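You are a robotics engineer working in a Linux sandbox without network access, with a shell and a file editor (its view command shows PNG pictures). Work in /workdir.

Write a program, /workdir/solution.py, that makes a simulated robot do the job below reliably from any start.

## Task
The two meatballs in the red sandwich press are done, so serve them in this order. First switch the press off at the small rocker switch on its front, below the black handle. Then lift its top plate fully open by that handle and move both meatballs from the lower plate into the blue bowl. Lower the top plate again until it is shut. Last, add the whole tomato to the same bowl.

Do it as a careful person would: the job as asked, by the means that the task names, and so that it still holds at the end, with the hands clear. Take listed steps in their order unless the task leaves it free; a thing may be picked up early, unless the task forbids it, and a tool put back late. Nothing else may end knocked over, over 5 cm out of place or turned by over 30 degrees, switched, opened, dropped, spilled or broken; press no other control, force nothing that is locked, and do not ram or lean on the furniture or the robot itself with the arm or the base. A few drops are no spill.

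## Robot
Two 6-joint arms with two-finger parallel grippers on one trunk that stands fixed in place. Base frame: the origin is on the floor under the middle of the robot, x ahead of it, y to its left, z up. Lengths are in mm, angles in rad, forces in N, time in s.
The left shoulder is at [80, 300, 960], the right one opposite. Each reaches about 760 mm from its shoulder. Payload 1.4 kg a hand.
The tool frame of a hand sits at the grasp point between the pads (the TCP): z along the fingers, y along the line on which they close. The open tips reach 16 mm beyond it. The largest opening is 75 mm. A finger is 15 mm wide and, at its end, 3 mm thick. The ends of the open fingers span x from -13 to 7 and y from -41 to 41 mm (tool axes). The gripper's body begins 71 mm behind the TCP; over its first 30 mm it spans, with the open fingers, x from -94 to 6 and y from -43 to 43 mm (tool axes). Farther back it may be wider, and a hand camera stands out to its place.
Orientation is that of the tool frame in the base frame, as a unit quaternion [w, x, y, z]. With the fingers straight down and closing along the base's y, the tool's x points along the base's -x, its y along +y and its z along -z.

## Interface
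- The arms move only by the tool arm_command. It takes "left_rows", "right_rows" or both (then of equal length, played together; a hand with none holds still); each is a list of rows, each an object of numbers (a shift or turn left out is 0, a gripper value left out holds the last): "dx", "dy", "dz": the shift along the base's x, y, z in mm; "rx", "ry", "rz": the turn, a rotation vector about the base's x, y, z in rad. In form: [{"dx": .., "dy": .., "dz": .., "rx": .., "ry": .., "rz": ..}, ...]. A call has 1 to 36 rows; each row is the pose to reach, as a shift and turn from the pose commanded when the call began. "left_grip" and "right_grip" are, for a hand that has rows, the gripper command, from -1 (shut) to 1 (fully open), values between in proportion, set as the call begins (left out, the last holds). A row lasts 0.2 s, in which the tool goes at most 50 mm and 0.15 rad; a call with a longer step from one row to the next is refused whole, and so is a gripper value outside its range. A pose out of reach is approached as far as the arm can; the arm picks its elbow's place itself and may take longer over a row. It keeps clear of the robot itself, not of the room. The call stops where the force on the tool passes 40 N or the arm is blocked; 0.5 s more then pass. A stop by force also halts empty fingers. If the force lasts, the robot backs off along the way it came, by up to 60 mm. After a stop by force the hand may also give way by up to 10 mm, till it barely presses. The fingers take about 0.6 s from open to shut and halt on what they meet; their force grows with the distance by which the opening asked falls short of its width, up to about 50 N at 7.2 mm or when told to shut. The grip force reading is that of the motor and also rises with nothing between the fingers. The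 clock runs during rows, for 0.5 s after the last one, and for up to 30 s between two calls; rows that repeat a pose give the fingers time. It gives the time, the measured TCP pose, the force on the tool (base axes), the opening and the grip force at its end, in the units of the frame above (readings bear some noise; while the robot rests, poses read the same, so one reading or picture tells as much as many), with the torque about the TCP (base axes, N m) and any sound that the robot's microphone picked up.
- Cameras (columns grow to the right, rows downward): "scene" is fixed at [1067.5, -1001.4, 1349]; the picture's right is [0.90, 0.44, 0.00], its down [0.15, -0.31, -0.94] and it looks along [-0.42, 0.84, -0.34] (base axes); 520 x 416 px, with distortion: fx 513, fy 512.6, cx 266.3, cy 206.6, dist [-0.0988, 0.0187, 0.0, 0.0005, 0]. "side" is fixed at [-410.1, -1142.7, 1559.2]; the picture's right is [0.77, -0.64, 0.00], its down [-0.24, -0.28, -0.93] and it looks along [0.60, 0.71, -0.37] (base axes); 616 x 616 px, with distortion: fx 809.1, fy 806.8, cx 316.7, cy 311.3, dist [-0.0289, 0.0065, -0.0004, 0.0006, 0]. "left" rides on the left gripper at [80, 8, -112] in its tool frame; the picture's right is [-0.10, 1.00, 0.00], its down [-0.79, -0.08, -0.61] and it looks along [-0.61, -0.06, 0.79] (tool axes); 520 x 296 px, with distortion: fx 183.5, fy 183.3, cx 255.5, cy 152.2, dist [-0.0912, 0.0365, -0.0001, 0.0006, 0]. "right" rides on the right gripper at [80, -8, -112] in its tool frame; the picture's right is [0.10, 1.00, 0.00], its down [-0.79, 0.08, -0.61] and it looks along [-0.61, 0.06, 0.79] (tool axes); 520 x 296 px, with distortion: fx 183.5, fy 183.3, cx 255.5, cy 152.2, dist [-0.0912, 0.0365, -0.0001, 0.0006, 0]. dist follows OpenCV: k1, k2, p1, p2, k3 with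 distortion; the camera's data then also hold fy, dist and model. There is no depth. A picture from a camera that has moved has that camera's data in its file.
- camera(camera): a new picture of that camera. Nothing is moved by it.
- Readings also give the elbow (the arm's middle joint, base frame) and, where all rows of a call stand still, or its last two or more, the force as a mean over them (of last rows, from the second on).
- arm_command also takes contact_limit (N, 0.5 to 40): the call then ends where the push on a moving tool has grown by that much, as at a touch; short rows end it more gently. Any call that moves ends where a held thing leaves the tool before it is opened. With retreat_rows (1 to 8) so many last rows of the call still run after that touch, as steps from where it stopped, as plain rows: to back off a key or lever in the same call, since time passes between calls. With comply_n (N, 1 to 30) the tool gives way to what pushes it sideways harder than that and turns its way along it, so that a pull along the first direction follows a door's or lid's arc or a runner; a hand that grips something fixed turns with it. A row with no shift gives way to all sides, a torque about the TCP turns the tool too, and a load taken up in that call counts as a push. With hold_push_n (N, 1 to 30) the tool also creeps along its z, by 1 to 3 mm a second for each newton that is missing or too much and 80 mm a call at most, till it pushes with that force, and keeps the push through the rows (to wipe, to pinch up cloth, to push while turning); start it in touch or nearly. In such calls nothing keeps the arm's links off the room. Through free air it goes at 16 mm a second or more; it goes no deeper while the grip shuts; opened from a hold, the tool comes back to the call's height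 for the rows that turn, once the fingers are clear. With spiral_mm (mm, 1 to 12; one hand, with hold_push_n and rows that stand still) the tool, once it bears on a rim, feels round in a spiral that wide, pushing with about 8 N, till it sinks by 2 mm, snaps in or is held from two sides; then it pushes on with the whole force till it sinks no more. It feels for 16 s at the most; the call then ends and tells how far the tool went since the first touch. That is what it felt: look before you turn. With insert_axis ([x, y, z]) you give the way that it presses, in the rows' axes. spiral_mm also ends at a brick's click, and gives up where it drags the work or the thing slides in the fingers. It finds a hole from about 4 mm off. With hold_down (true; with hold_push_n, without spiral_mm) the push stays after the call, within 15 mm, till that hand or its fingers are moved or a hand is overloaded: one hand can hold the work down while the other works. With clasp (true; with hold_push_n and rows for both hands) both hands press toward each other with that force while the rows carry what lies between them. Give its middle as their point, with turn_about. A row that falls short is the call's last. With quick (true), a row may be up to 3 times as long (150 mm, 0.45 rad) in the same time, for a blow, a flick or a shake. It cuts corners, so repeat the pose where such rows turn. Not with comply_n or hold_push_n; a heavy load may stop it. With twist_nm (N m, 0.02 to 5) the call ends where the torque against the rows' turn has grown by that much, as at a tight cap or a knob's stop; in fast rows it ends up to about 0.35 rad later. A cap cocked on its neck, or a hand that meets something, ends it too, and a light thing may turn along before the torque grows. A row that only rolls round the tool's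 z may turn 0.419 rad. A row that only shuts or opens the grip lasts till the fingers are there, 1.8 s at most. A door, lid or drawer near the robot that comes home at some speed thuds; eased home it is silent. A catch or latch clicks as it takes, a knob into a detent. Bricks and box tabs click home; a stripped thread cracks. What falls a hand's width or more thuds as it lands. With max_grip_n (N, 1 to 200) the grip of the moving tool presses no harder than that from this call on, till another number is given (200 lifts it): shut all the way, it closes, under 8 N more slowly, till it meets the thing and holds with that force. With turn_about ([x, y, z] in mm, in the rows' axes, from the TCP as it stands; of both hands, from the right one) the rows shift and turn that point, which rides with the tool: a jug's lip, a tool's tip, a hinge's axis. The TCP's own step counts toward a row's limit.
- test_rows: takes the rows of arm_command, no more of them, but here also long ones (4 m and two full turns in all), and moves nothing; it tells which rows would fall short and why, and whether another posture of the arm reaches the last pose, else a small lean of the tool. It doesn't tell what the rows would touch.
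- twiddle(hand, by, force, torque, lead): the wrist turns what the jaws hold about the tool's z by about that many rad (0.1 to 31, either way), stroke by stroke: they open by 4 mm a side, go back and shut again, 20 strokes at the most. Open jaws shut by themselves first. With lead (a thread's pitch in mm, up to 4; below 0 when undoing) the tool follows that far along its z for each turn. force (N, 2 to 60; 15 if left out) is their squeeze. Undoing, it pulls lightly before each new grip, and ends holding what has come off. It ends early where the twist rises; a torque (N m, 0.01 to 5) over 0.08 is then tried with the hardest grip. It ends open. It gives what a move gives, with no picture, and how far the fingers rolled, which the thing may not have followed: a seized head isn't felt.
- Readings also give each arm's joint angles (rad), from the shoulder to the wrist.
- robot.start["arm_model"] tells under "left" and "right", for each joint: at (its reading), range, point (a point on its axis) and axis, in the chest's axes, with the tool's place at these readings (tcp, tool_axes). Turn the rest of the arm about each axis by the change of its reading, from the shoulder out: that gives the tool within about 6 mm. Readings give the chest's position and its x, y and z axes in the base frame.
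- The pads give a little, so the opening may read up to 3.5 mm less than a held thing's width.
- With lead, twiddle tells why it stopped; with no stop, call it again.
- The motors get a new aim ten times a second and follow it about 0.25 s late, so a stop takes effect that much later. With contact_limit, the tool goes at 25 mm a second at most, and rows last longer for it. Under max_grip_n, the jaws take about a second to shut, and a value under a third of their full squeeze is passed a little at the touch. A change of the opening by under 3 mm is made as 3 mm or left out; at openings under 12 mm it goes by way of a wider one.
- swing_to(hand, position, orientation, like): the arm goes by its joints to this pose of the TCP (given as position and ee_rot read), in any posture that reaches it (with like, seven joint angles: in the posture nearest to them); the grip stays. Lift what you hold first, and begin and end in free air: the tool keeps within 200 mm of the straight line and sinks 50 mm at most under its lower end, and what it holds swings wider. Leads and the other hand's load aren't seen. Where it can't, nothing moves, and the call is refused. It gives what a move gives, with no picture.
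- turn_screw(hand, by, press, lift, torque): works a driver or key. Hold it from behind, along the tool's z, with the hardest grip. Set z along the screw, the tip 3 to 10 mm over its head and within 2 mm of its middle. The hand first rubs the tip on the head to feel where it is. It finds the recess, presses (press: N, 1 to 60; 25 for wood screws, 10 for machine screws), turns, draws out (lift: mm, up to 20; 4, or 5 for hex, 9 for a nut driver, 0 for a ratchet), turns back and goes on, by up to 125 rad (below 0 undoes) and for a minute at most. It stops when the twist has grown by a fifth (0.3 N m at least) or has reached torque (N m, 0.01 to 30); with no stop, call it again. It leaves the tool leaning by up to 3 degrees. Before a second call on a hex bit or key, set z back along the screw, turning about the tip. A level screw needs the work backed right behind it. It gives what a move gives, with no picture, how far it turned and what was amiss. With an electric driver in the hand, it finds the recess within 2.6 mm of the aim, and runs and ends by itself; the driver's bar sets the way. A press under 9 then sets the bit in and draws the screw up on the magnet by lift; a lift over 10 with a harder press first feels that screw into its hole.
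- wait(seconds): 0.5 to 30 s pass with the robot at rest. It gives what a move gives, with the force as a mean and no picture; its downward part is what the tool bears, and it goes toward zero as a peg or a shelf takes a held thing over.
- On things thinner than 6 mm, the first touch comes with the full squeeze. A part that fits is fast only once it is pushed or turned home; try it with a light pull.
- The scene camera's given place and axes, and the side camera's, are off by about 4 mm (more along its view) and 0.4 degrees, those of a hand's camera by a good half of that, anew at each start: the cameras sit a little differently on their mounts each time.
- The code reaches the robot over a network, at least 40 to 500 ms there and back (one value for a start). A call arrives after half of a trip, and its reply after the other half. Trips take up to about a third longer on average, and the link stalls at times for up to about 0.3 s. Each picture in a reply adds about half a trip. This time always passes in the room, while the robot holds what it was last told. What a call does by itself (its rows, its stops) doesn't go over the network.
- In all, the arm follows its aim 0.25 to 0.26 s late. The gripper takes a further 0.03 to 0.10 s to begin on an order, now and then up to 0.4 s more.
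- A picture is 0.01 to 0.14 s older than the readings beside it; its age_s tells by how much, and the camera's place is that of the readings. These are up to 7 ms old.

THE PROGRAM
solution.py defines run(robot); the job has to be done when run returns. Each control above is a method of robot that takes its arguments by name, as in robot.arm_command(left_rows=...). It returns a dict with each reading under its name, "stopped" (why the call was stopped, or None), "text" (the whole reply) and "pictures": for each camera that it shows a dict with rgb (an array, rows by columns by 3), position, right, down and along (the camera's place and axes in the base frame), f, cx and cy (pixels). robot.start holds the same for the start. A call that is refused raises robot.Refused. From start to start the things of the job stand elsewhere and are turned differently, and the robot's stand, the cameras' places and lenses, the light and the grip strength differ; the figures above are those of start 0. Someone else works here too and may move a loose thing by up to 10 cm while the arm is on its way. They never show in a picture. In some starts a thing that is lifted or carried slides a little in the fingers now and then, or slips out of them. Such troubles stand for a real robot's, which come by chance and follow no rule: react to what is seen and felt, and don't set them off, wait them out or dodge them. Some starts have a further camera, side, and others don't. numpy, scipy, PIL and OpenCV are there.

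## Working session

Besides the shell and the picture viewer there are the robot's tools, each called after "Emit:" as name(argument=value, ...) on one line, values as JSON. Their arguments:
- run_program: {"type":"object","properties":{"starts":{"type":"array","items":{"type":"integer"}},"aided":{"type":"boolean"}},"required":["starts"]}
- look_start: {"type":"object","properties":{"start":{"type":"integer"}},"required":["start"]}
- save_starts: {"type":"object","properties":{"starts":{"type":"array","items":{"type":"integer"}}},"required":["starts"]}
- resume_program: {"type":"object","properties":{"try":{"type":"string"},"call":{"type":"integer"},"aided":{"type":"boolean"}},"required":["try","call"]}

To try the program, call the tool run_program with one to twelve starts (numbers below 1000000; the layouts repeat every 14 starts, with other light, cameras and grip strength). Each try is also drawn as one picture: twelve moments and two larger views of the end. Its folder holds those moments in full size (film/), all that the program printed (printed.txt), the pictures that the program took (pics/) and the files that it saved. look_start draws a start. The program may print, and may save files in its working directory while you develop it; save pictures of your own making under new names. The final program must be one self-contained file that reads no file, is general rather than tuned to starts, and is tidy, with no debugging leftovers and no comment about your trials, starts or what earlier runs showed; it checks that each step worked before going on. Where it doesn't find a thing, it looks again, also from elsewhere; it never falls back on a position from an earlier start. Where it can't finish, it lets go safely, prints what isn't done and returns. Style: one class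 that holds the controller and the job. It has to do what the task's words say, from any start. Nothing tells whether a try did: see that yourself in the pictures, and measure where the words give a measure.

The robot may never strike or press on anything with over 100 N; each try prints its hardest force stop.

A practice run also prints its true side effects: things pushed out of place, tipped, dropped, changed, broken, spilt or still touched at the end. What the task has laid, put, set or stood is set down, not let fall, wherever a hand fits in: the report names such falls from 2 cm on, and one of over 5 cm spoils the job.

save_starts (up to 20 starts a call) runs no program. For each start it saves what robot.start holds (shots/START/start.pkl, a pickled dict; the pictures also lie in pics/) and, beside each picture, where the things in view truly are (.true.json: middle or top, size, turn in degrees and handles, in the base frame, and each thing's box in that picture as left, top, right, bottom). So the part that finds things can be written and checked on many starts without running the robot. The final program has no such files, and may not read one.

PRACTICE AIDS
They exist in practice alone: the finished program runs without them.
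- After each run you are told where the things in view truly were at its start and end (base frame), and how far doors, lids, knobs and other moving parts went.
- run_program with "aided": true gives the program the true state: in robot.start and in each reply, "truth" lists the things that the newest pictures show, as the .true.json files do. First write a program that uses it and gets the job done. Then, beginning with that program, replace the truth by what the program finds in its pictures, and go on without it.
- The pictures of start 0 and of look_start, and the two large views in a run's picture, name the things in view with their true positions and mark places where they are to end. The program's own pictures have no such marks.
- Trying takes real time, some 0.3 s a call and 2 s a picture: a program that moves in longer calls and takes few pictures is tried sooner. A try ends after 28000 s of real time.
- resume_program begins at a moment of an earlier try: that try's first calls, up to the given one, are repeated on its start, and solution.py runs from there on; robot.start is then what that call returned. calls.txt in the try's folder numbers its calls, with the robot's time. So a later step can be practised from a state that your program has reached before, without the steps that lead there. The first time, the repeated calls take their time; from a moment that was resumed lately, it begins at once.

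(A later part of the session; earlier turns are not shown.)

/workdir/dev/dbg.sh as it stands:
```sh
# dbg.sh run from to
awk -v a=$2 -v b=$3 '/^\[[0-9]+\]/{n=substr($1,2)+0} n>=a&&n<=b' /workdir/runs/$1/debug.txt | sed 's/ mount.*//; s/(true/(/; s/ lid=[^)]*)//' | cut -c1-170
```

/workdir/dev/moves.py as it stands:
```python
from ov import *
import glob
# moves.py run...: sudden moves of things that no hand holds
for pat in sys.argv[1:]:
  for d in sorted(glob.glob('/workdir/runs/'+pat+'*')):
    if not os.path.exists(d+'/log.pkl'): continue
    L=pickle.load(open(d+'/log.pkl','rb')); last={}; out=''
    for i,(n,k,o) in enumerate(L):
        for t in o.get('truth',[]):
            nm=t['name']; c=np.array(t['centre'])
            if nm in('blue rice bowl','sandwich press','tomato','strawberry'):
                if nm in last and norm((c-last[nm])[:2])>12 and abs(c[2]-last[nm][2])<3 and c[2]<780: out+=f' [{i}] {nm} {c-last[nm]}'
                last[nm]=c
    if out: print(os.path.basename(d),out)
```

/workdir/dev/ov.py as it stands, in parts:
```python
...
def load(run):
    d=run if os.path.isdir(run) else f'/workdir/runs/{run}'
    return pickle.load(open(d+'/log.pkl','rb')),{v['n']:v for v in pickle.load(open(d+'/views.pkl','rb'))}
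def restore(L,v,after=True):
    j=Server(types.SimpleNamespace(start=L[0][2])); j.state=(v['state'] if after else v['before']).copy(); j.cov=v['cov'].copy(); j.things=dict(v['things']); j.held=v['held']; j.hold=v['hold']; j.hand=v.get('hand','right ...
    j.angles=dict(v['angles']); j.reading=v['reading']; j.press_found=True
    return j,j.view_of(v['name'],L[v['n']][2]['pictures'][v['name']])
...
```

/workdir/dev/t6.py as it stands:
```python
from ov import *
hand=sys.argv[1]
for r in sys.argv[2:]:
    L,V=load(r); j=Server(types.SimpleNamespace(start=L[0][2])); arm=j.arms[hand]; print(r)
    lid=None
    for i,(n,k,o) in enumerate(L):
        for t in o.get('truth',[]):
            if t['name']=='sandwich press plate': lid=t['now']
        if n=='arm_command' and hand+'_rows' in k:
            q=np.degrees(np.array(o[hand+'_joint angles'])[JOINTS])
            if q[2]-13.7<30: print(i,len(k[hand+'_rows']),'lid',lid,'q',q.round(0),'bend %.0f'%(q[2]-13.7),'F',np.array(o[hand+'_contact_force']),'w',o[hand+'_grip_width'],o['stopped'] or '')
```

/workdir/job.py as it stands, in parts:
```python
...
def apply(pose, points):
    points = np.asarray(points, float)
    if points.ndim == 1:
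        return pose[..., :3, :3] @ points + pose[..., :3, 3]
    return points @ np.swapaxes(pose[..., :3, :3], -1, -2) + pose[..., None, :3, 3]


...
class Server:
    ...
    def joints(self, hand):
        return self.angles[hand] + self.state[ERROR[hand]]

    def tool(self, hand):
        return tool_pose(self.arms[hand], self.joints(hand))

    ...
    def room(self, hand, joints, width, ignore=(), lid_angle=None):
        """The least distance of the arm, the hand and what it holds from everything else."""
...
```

```bash
cd /workdir/dev; python summ.py 025 | grep -v 'release.*true \[ *-\?[0-9]* *-[0-9]\{3\}' | cut -c1-130; python moves.py 025; grep -h SHIFT ../runs/025_start37/debug.txt; python hts.py 025_start37
```

```text
== 025_start37 calls 242 side The meatballs and the tomato are in the bowl; the press is off and shut.
   [112] release meatball 2 rel bowl [18.  2.] h 54 pitch 27 hold [-0. -0.  8.] true [ 0. -2.  5.]
   [133] release meatball 2 rel bowl [-274.  298.] h 131 pitch 5 hold [-2.  0.  8.] true [ -48. -259. -306.]
   [157] release meatball 2 rel bowl [15.  2.] h 50 pitch 27 hold [-2.  0.  8.] true [-2. -1.  3.]
   [235] release tomato rel bowl [ 6. -2.] h 68 pitch 30 hold [-2. -0. -2.] true [-3. -0. -5.]
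   [236] tomato moved [ -2. -10.  -4.] tilt 41
   plans 5 6 switch 1 unaligned 1 bowl [ 752. -162.  768.]
== 025_start38 calls 238 side The meatballs and the tomato are in the bowl; the press is off and shut.
   [104] release meatball 1 rel bowl [0. 1.] h 24 pitch 52 hold [4. 0. 7.] true [3. 2. 6.]
   [127] release meatball 2 rel bowl [-197.  276.] h 132 pitch 20 hold [-5. -0.  6.] true [ -81. -327. -218.]
   [148] release meatball 2 rel bowl [ 23. -16.] h 42 pitch 31 hold [-4.  0.  6.] true [-6.  3.  4.]
   [231] release tomato rel bowl [-2. -4.] h 72 pitch 53 hold [-5.  0.  2.] true [-3.  1. -2.]
   [232] tomato moved [-3. -3. -2.] tilt 35
   plans 5 6 switch 1 unaligned 5 bowl [ 673. -156.  768.]
== 025_start39 calls 227 side The meatballs and the tomato are in the bowl; the press is off and shut.
   [13] tomato moved [29. 10.  0.] tilt 9
   [15] tomato moved [14.  3.  0.] tilt 12
   [17] tomato moved [ 5. -3.  0.] tilt 10
   [19] tomato moved [ 3. -5.  0.] tilt 1
   [109] release meatball 2 rel bowl [-1. -2.] h 25 pitch 55 hold [-1.  0.  5.] true [ 4. -0.  4.]
   [143] release meatball 2 rel bowl [  5. -19.] h 46 pitch 33 hold [ 1. -0. 10.] true [-3.  0.  8.]
   [219] release tomato rel bowl [8. 1.] h 64 pitch 52 hold [-2. -0.  1.] true [-2. -1. -2.]
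   plans 5 5 switch 1 unaligned 6 bowl [ 670. -226.  768.]
== 025_start43 calls 232 side The meatballs and the tomato are in the bowl; the press is off and shut.
   [102] release meatball 2 rel bowl [ 2. -1.] h 49 pitch 27 hold [-3. -0.  6.] true [-5.  0.  6.]
   [124] release meatball 1 rel bowl [-256.  301.] h 128 pitch 5 hold [ 1. -0.  6.] true [ -78. -262. -268.]
   [150] release meatball 1 rel bowl [-2.  1.] h 54 pitch 25 hold [2. 0. 7.] true [-1. -1.  2.]
   [225] release tomato rel bowl [-18. -10.] h 70 pitch 30 hold [-3. -0.  2.] true [-5. -1.  1.]
   [226] tomato moved [-1. -5. -2.] tilt 24
   plans 5 5 switch 1 unaligned 1 bowl [ 779. -182.  768.]
== 025_start44 calls 246 side The meatballs and the tomato are in the bowl; the press is off and shut.
   [20] tomato moved [ 0. -3.  0.] tilt 6
   [21] tomato moved [ 2.  2. -1.] tilt 0
   [23] tomato moved [ 2. -4.  1.] tilt 0
   [25] tomato moved [ 2. -5.  0.] tilt 0
   [113] release meatball 2 rel bowl [16.  4.] h 38 pitch 43 hold [-6.  0.  2.] true [-4. -0. -0.]
   [159] release meatball 2 rel bowl [22.  6.] h 36 pitch 42 hold [ 1. -0.  6.] true [-3. -2.  5.]
   [238] release tomato rel bowl [ 3. -3.] h 65 pitch 47 hold [-3.  0.  5.] true [-4. -1. -0.]
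   [239] tomato moved [ 0. -8. -2.] tilt 27
   plans 5 6 switch 1 unaligned 1 bowl [ 693. -144.  768.]
== 025_start46 calls 229 side The meatballs and the tomato are in the bowl; the press is off and shut.
   [11] bowl moved [ 79. -14.   0.] tilt 0
   [100] release meatball 2 rel bowl [-4. -3.] h 24 pitch 53 hold [10.  0. 10.] true [ 9. -2.  8.]
   [126] release meatball 2 rel bowl [-180.  267.] h 135 pitch 19 hold [ 0. -0.  9.] true [ -90. -319. -208.]
   [146] release meatball 2 rel bowl [20.  5.] h 27 pitch 33 hold [ 1. -0. 10.] true [ 3. -1.  2.]
   [221] release tomato rel bowl [ 3. -2.] h 68 pitch 52 hold [-5.  0.  2.] true [-4. -2. -3.]
   [222] tomato moved [ -1. -10.  -4.] tilt 31
   plans 5 6 switch 1 unaligned 0 bowl [ 667. -147.  768.]
025_start39  [13] tomato [29. 10.  0.] [15] tomato [14.  3.  0.]
025_start46  [11] blue rice bowl [ 79. -14.   0.]
SHIFT tomato [52.2 31.5  0. ]
SHIFT meatball 2 [30.4  0.2  0. ]
SHIFT bowl [ 12.5 -98.7   0. ]
SHIFT bowl [-12.3 -90.2   0. ]
SHIFT tomato [-36.3   1.    0. ]
SHIFT bowl [-73.   -3.9   0. ]
== 025_start37
  plan h 41 xy [9. 1.] p30: 100/103 281/285 272/275
  plan h 43 xy [15.  4.] p27: 110/109 71/71 59/58 53/53 53/54 dxy [-2.  0.]
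  plan h 37 xy [22.  0.] p32: 95/92 251/251 235/234
  plan h 48 xy [14.  1.] p27: 95/94 68/69 57/58 50/50 dxy [-0. -0.]
  plan h 63 xy [ 0. -1.] p50: 120/122 258/259 194/193
  plan h 63 xy [1. 0.] p28: 120/122 93/95 80/81 68/68 dxy [-7.  1.]
```

```bash
cd /workdir; sh dev/dbg.sh 025_start37 96 113; cd dev; python t6.py right 025_start37 | sed -n 1,22p
```

```text
[96] look right [(205, 0.92)] tool@press [ 346.9 -187.6  275.2] jump [-1.   1.5 -0.3] [-0.  -0.2  0.2]
    confirm bowl right @press [302.7 -61.3  25.8] err [ 0.9  1.1 -2.2] r-0.4 31 1.00
   search merit -29.0 cpu 1.4
PLAN place z [ 88.8  -3.1 -45.8] y [ 5.9 99.7  4.7] at [14.6  3.5 14.8] hold [-0.1 -0.   7.7]
[97] t=151.6 right n=14 p=[ 729.1 -155.1  856.9] F=[4.4 2.2 1. ] w=31.2 f=3.2 
[98] look right [(54, 0.76)] tool@press [286.1 -77.6 110.6] jump [0.2 0.9 0.6] [ 0.   0.1 -0. ]
    held [-0.1 -0.   7.7] -> [-0.2 -0.   7.7] (np.int64(22), np.float64(0.9166666666666666))
    confirm bowl right @press [302.1 -59.1  26.8] err [ 0.3  3.3 -1.2] r-0.1 30 0.97
[99] t=154.1 right n=8 p=[ 747.3 -151.3  818.9] F=[-9.1 -1.9  1.6] w=31.2 f=3.7 
[100] t=155.6 right n=0 p=[ 747.5 -151.3  818.8] F=[-8.8 -2.2  1.4] w=31.2 f=3.1 
[101] look right [(47, 0.81)] tool@press [290.8 -59.   72.9] jump [-2.7  1.7 -0.9] [-0.1 -0.   0.3]
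    held [-0.2 -0.   7.7] -> [-0.2 -0.   7.7] (np.int64(8), np.float64(0.4444444444444444))
    confirm bowl right @press [302.2 -59.2  26. ] err [ 0.4  3.2 -2. ] r+0.0 15 0.52
[102] t=157.8 right n=7 p=[ 755.9 -158.   805.5] F=[-8.4 -1.4  2.3] w=31.2 f=2.9 
[103] t=159.4 right n=0 p=[ 756.  -158.1  805.6] F=[-8.8 -2.   1.2] w=31.2 f=3.6 
[104] look right [(44, 0.85)] tool@press [301.3 -55.6  60.2] jump [0.9 0.8 1.3] [ 0.2  0.  -0. ]
    held [-0.2 -0.   7.7] -> [-0.2 -0.   7.7] (np.int64(5), np.float64(0.45454545454545453))
    confirm bowl right @press [303.4 -58.5  27.6] err [ 1.6  3.9 -0.4] r-0.1 20 0.71
[105] t=161.6 right n=7 p=[ 762.2 -158.4  801.6] F=[-6.1 -1.2  1.5] w=31.2 f=3.0 
[106] t=163.2 right n=0 p=[ 762.2 -158.5  801.6] F=[-6.1 -0.7  1.5] w=31.2 f=3.4 
[107] look right [(40, 0.75)] tool@press [305.6 -50.1  55.7] jump [ 0.2  0.9 -0.2] [-0.  0.  0.]
    held [-0.2 -0.   7.7] -> [-0.2 -0.   7.7] (np.int64(0), np.float64(0.0))
    confirm bowl right @press [302.8 -58.   27.9] err [ 1.   4.4 -0.1] r-0.1 24 0.86
[108] t=164.6 right n=3 p=[ 763.6 -157.9  802.6] F=[-2.  -0.5  1.6] w=31.2 f=3.3 
[109] t=166.1 right n=0 p=[ 763.5 -158.   802.4] F=[-2.   0.   1.4] w=31.2 f=3.1 
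[110] look right [(41, 0.73)] tool@press [306.  -48.8  56.6] jump [0.9 0.5 0.3] [ 0.  0. -0.]
    held [-0.2 -0.   7.7] -> [-0.2 -0.   7.7] (np.int64(0), np.float64(0.0))
    confirm bowl right @press [302.9 -57.8  27.7] err [ 1.1  4.6 -0.3] r-0.0 28 1.00
[111] t=167.7 right n=4 p=[ 765.8 -157.9  804.3] F=[-8.2 -1.4  2.1] w=31.2 f=3.3 
[112] t=169.0 right n=3 p=[ 765.8 -157.6  804.5] F=[-7.4 -1.4  1.4] w=41.2 f=0.1 
[113] t=172.6 right n=15 p=[ 727.3 -158.6  849.9] F=[ 9.1  2.4 -1.9] w=41.2 f=0.0 
025_start37
102 7 lid 100.0 q [ 15.  78.  41.  -1. 108.   7.] bend 27 F [-8.4 -1.4  2.3] w 31.2 
105 7 lid 100.0 q [ 15.  81.  34.   2. 108.   7.] bend 21 F [-6.1 -1.2  1.5] w 31.2 
108 3 lid 100.0 q [ 15.  81.  34.   1. 107.   7.] bend 21 F [-2.  -0.5  1.6] w 31.2 
111 4 lid 100.0 q [ 15.  82.  34.   1. 108.   7.] bend 20 F [-8.2 -1.4  2.1] w 31.2 
112 3 lid 100.0 q [ 15.  82.  34.   1. 108.   7.] bend 20 F [-7.4 -1.4  1.4] w 41.2 
151 8 lid 100.0 q [  9.  79.  38.  -0.  76. -13.] bend 25 F [-17.4  -3.6   2.3] w 31.5 
154 4 lid 100.0 q [  9.  81.  36.   0.  77. -13.] bend 22 F [-2.6 -0.8  2.1] w 31.5 
157 3 lid 100.0 q [  9.  81.  36.  -0.  76. -13.] bend 22 F [-3.4 -0.9  1.9] w 41.5 
220 16 lid -0.0 q [ 10.  51.  39.  52.  74. -90.] bend 25 F [-1.6  0.6 -0.6] w 61.0 
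229 4 lid -0.0 q [12. 75. 41.  2. 93. -3.] bend 27 F [-16.2  -2.7   1.1] w 61.0 
232 5 lid -0.0 q [12. 79. 36.  4. 94. -3.] bend 23 F [-4.2 -1.5  0. ] w 61.0 
235 3 lid -0.0 q [12. 79. 36.  3. 93. -3.] bend 23 F [-3.5 -0.5  0.2] w 71.1 
```

```bash
cd /workdir/dev; python - <<'E'
from ov import *
L,V=load('025_start37')
for i in (99,102,105,108,111,112):
    print(i,np.round(list(L[i][1]['right_rows'][-1].values()),2), np.degrees(L[i][2]['right_joint angles']).round(1), L[i][2]['right_position'],L[i][2]['right_ft_torque'])
for n in (101,104,107,110):
    j,_=restore(L,V[n]); q=j.joints('right'); print(n,[round(float(j.room('right',q,31,ig)),1) for ig in (['held'],['held','tomato'],['held','bowl'],['held','bowl','tomato'])], j.things['tomato'], apply(j.tool('right'),(80,0,-114)))
E
python ov.py 025_start37 2 0 110; ls ../runs/025_start37/film
```

```text
99 [ 20.78   0.17 -33.37   0.01  -0.     0.01] [ 15.9  72.9   0.   47.4  -3.  107.9   7.3] [747.3, -151.3, 818.9] [0.04, -0.06, -0.05]
102 [  8.52  -7.14 -12.84  -0.     0.    -0.01] [ 15.3  77.5   0.   41.2  -1.1 108.    7.1] [755.9, -158.0, 805.5] [0.05, 0.0, -0.02]
105 [ 6.74 -0.38 -4.36  0.   -0.   -0.  ] [ 15.   81.2   0.   34.3   2.1 107.7   7.2] [762.2, -158.4, 801.6] [-0.02, 0.01, -0.04]
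108 [ 0.23  0.84 -1.53  0.   -0.01 -0.  ] [ 15.   81.3   0.   34.3   1.5 107.5   7.2] [763.6, -157.9, 802.6] [0.02, 0.02, -0.04]
111 [ 1.44  1.32  2.75  0.   -0.01  0.  ] [ 15.   81.7   0.   33.8   0.9 107.8   7.2] [765.8, -157.9, 804.3] [0.03, -0.03, -0.01]
112 [0. 0. 0. 0. 0. 0.] [ 15.1  81.6   0.   33.8   0.9 107.9   7.2] [765.8, -157.6, 804.5] [0.02, 0.01, -0.01]
101 [13.9, 23.4, 13.9, 33.0] [ 579.97 -193.92  765.99] [ 609.12 -140.28  792.6 ]
104 [10.4, 18.1, 10.4, 20.5] [ 579.97 -193.92  765.99] [ 617.94 -145.48  780.08]
107 [13.9, 15.1, 13.9, 16.6] [ 579.97 -193.92  765.99] [ 624.71 -145.71  776.17]
110 [14.7, 15.3, 14.7, 16.3] [ 579.97 -193.92  765.99] [ 626.04 -145.72  775.94]
00_0s.png
01_21s.png
02_54s.png
03_76s.png
04_88s.png
05_114s.png
06_144s.png
07_209s.png
08_260s.png
09_292s.png
10_366s.png
11_402s.png
```

```bash
cd /workdir/dev; cat aims.py; python aims.py 025_start37 86 113
```

```text
from ov import *
np.set_printoptions(precision=3,suppress=True,linewidth=200)
L,V=load('/workdir/runs/'+sys.argv[1]); arms={h:arm_of(L[0][2],h) for h in HANDS}
cmd={h:arms[h]['tool'].copy() for h in HANDS}; w={h:75 for h in HANDS}; held={h:False for h in HANDS}
for i,(n,k,o) in enumerate(L):
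    if n=='arm_command':
        h='left' if 'left_rows' in k else 'right'
        r=np.array(list(k[h+'_rows'][-1].values()))
        cmd[h]=frame(turn(r[3:])@cmd[h][:3,:3],cmd[h][:3,3]+r[:3]); q=np.array(o[h+'_joint angles'])[JOINTS]
        g=k.get(h+'_grip')
        if o['stopped'] or (g is not None and g>-1 and held[h]): cmd[h]=tool_pose(arms[h],q)
        if g is not None: held[h]= g==-1 and o[h+'_grip_width']>5
        if int(sys.argv[2])<=i<=int(sys.argv[3]): print(i,'aim',inverse(arms[h],cmd[h])[0],cmd[h][:3,3].round(1),'lag',inverse(arms[h],cmd[h])[0]-q,o[h+'_position'],o[h+'_ft_torque'])
    elif n=='camera' and int(sys.argv[2])<=i<=int(sys.argv[3]) and k['camera'] in HANDS:
        print(i,'   q',V[i]['angles'][k['camera']],'err',np.degrees(V[i]['state'][ERROR[k['camera']]]).round(1))
86 aim [ 0.671  1.159  0.85   0.323  1.617 -0.043] [577.2  98.2 818.6] lag [ 0.003  0.014 -0.009  0.002  0.001  0.004] [578.1, 97.8, 824.9] [-0.02, 0.05, 0.02]
87 aim [ 0.669  0.918  1.029  0.39   1.614 -0.047] [554.   78.5 887.9] lag [ 0.001 -0.019  0.003  0.008  0.    -0.   ] [554.8, 78.2, 878.2] [-0.01, -0.06, -0.03]
88    q [ 0.668  0.938  1.026  0.383  1.615 -0.047] err [-1.1  0.1  1.2 -0.5 -2.2  3. ]
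89 aim [ 0.079  1.103  1.042 -0.054  1.628 -0.043] [ 739.3 -257.6  839.1] lag [-0.001  0.017  0.004 -0.01  -0.002  0.004] [740.3, -257.5, 850.1] [-0.04, 0.07, -0.01]
90    q [ 0.08   1.089  1.031 -0.039  1.63  -0.046] err [-0.9 -0.2  1.3 -0.4 -2.4  3.5]
91 aim [ 0.079  1.103  1.042 -0.054  1.628 -0.043] [ 739.3 -257.6  839.1] lag [-0.001  0.017  0.004 -0.01   0.     0.004] [740.2, -257.4, 849.9] [-0.05, 0.03, -0.01]
92 aim [ 0.079  0.834  1.261 -0.009  1.626 -0.047] [ 703.9 -260.5  910.4] lag [-0.    -0.018  0.001  0.008 -0.002  0.   ] [704.3, -260.9, 900.7] [0.02, -0.1, -0.04]
93 aim [ 0.198  0.772  0.85   0.601  1.808 -1.384] [ 690.  -256.5 1053.4] lag [ 0.006 -0.02  -0.005 -0.005  0.007 -0.009] [690.9, -258.5, 1036.7] [0.04, -0.03, -0.07]
94    q [ 0.19   0.792  0.86   0.602  1.799 -1.375] err [-1.  -0.2  1.3 -0.5 -2.2  3.7]
95 aim [ 0.024  0.636  1.105  0.439  1.242 -1.145] [ 678.1 -269.2 1035.5] lag [-0.004 -0.012 -0.012  0.001 -0.006  0.003] [677.5, -267.9, 1023.8] [-0.09, 0.04, 0.0]
96    q [ 0.027  0.647  1.119  0.435  1.247 -1.148] err [-0.8 -0.1  1.2 -0.4 -2.   3.6]
97 aim [ 0.287  1.117  1.019 -0.077  1.904  0.137] [ 727.9 -153.7  847.5] lag [ 0.003  0.016 -0.002 -0.     0.003  0.01 ] [729.1, -155.1, 856.9] [-0.04, 0.07, 0.11]
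98    q [ 0.284  1.104  1.014 -0.072  1.901  0.127] err [-0.8 -0.1  1.2 -0.4 -2.   3.6]
99 aim [ 0.274  1.289  0.811 -0.046  1.879  0.131] [ 748.7 -153.5  814.2] lag [-0.004  0.017 -0.016  0.006 -0.004  0.004] [747.3, -151.3, 818.9] [0.04, -0.06, -0.05]
101    q [ 0.278  1.278  0.819 -0.048  1.883  0.127] err [-0.5 -0.1  1.1 -0.4 -2.   3.6]
102 aim [ 0.26   1.369  0.698 -0.01   1.876  0.125] [ 757.2 -160.7  801.3] lag [-0.007  0.016 -0.021  0.009 -0.009  0.001] [755.9, -158.0, 805.5] [0.05, 0.0, -0.02]
104    q [ 0.266  1.356  0.71  -0.015  1.884  0.125] err [-0.5 -0.1  1.1 -0.4 -2.1  3.6]
105 aim [0.257 1.438 0.575 0.041 1.873 0.123] [ 764. -161.  797.] lag [-0.005  0.021 -0.024  0.004 -0.007 -0.003] [762.2, -158.4, 801.6] [-0.02, 0.01, -0.04]
107    q [0.262 1.427 0.579 0.048 1.881 0.126] err [-0.5 -0.1  1.1 -0.4 -2.1  3.6]
108 aim [0.258 1.438 0.587 0.022 1.875 0.123] [ 764.2 -160.2  795.4] lag [-0.004  0.019 -0.012 -0.004 -0.001 -0.003] [763.6, -157.9, 802.6] [0.02, 0.02, -0.04]
110    q [0.262 1.425 0.585 0.033 1.876 0.126] err [-0.6 -0.1  1.1 -0.4 -2.2  3.6]
111 aim [0.26  1.44  0.578 0.02  1.876 0.123] [ 765.7 -158.9  798.2] lag [-0.002  0.014 -0.012  0.004 -0.005 -0.003] [765.8, -157.9, 804.3] [0.03, -0.03, -0.01]
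112 aim [0.264 1.424 0.59  0.016 1.883 0.126] [ 765.8 -156.7  804.9] lag [ 0.  0. -0. -0. -0.  0.] [765.8, -157.6, 804.5] [0.02, 0.01, -0.01]
113 aim [ 0.287  1.074  1.044 -0.092  1.906  0.14 ] [ 728.9 -153.6  868.4] lag [ 0.008 -0.029  0.004 -0.005  0.011  0.013] [727.3, -158.6, 849.9] [-0.02, 0.1, 0.05]
```

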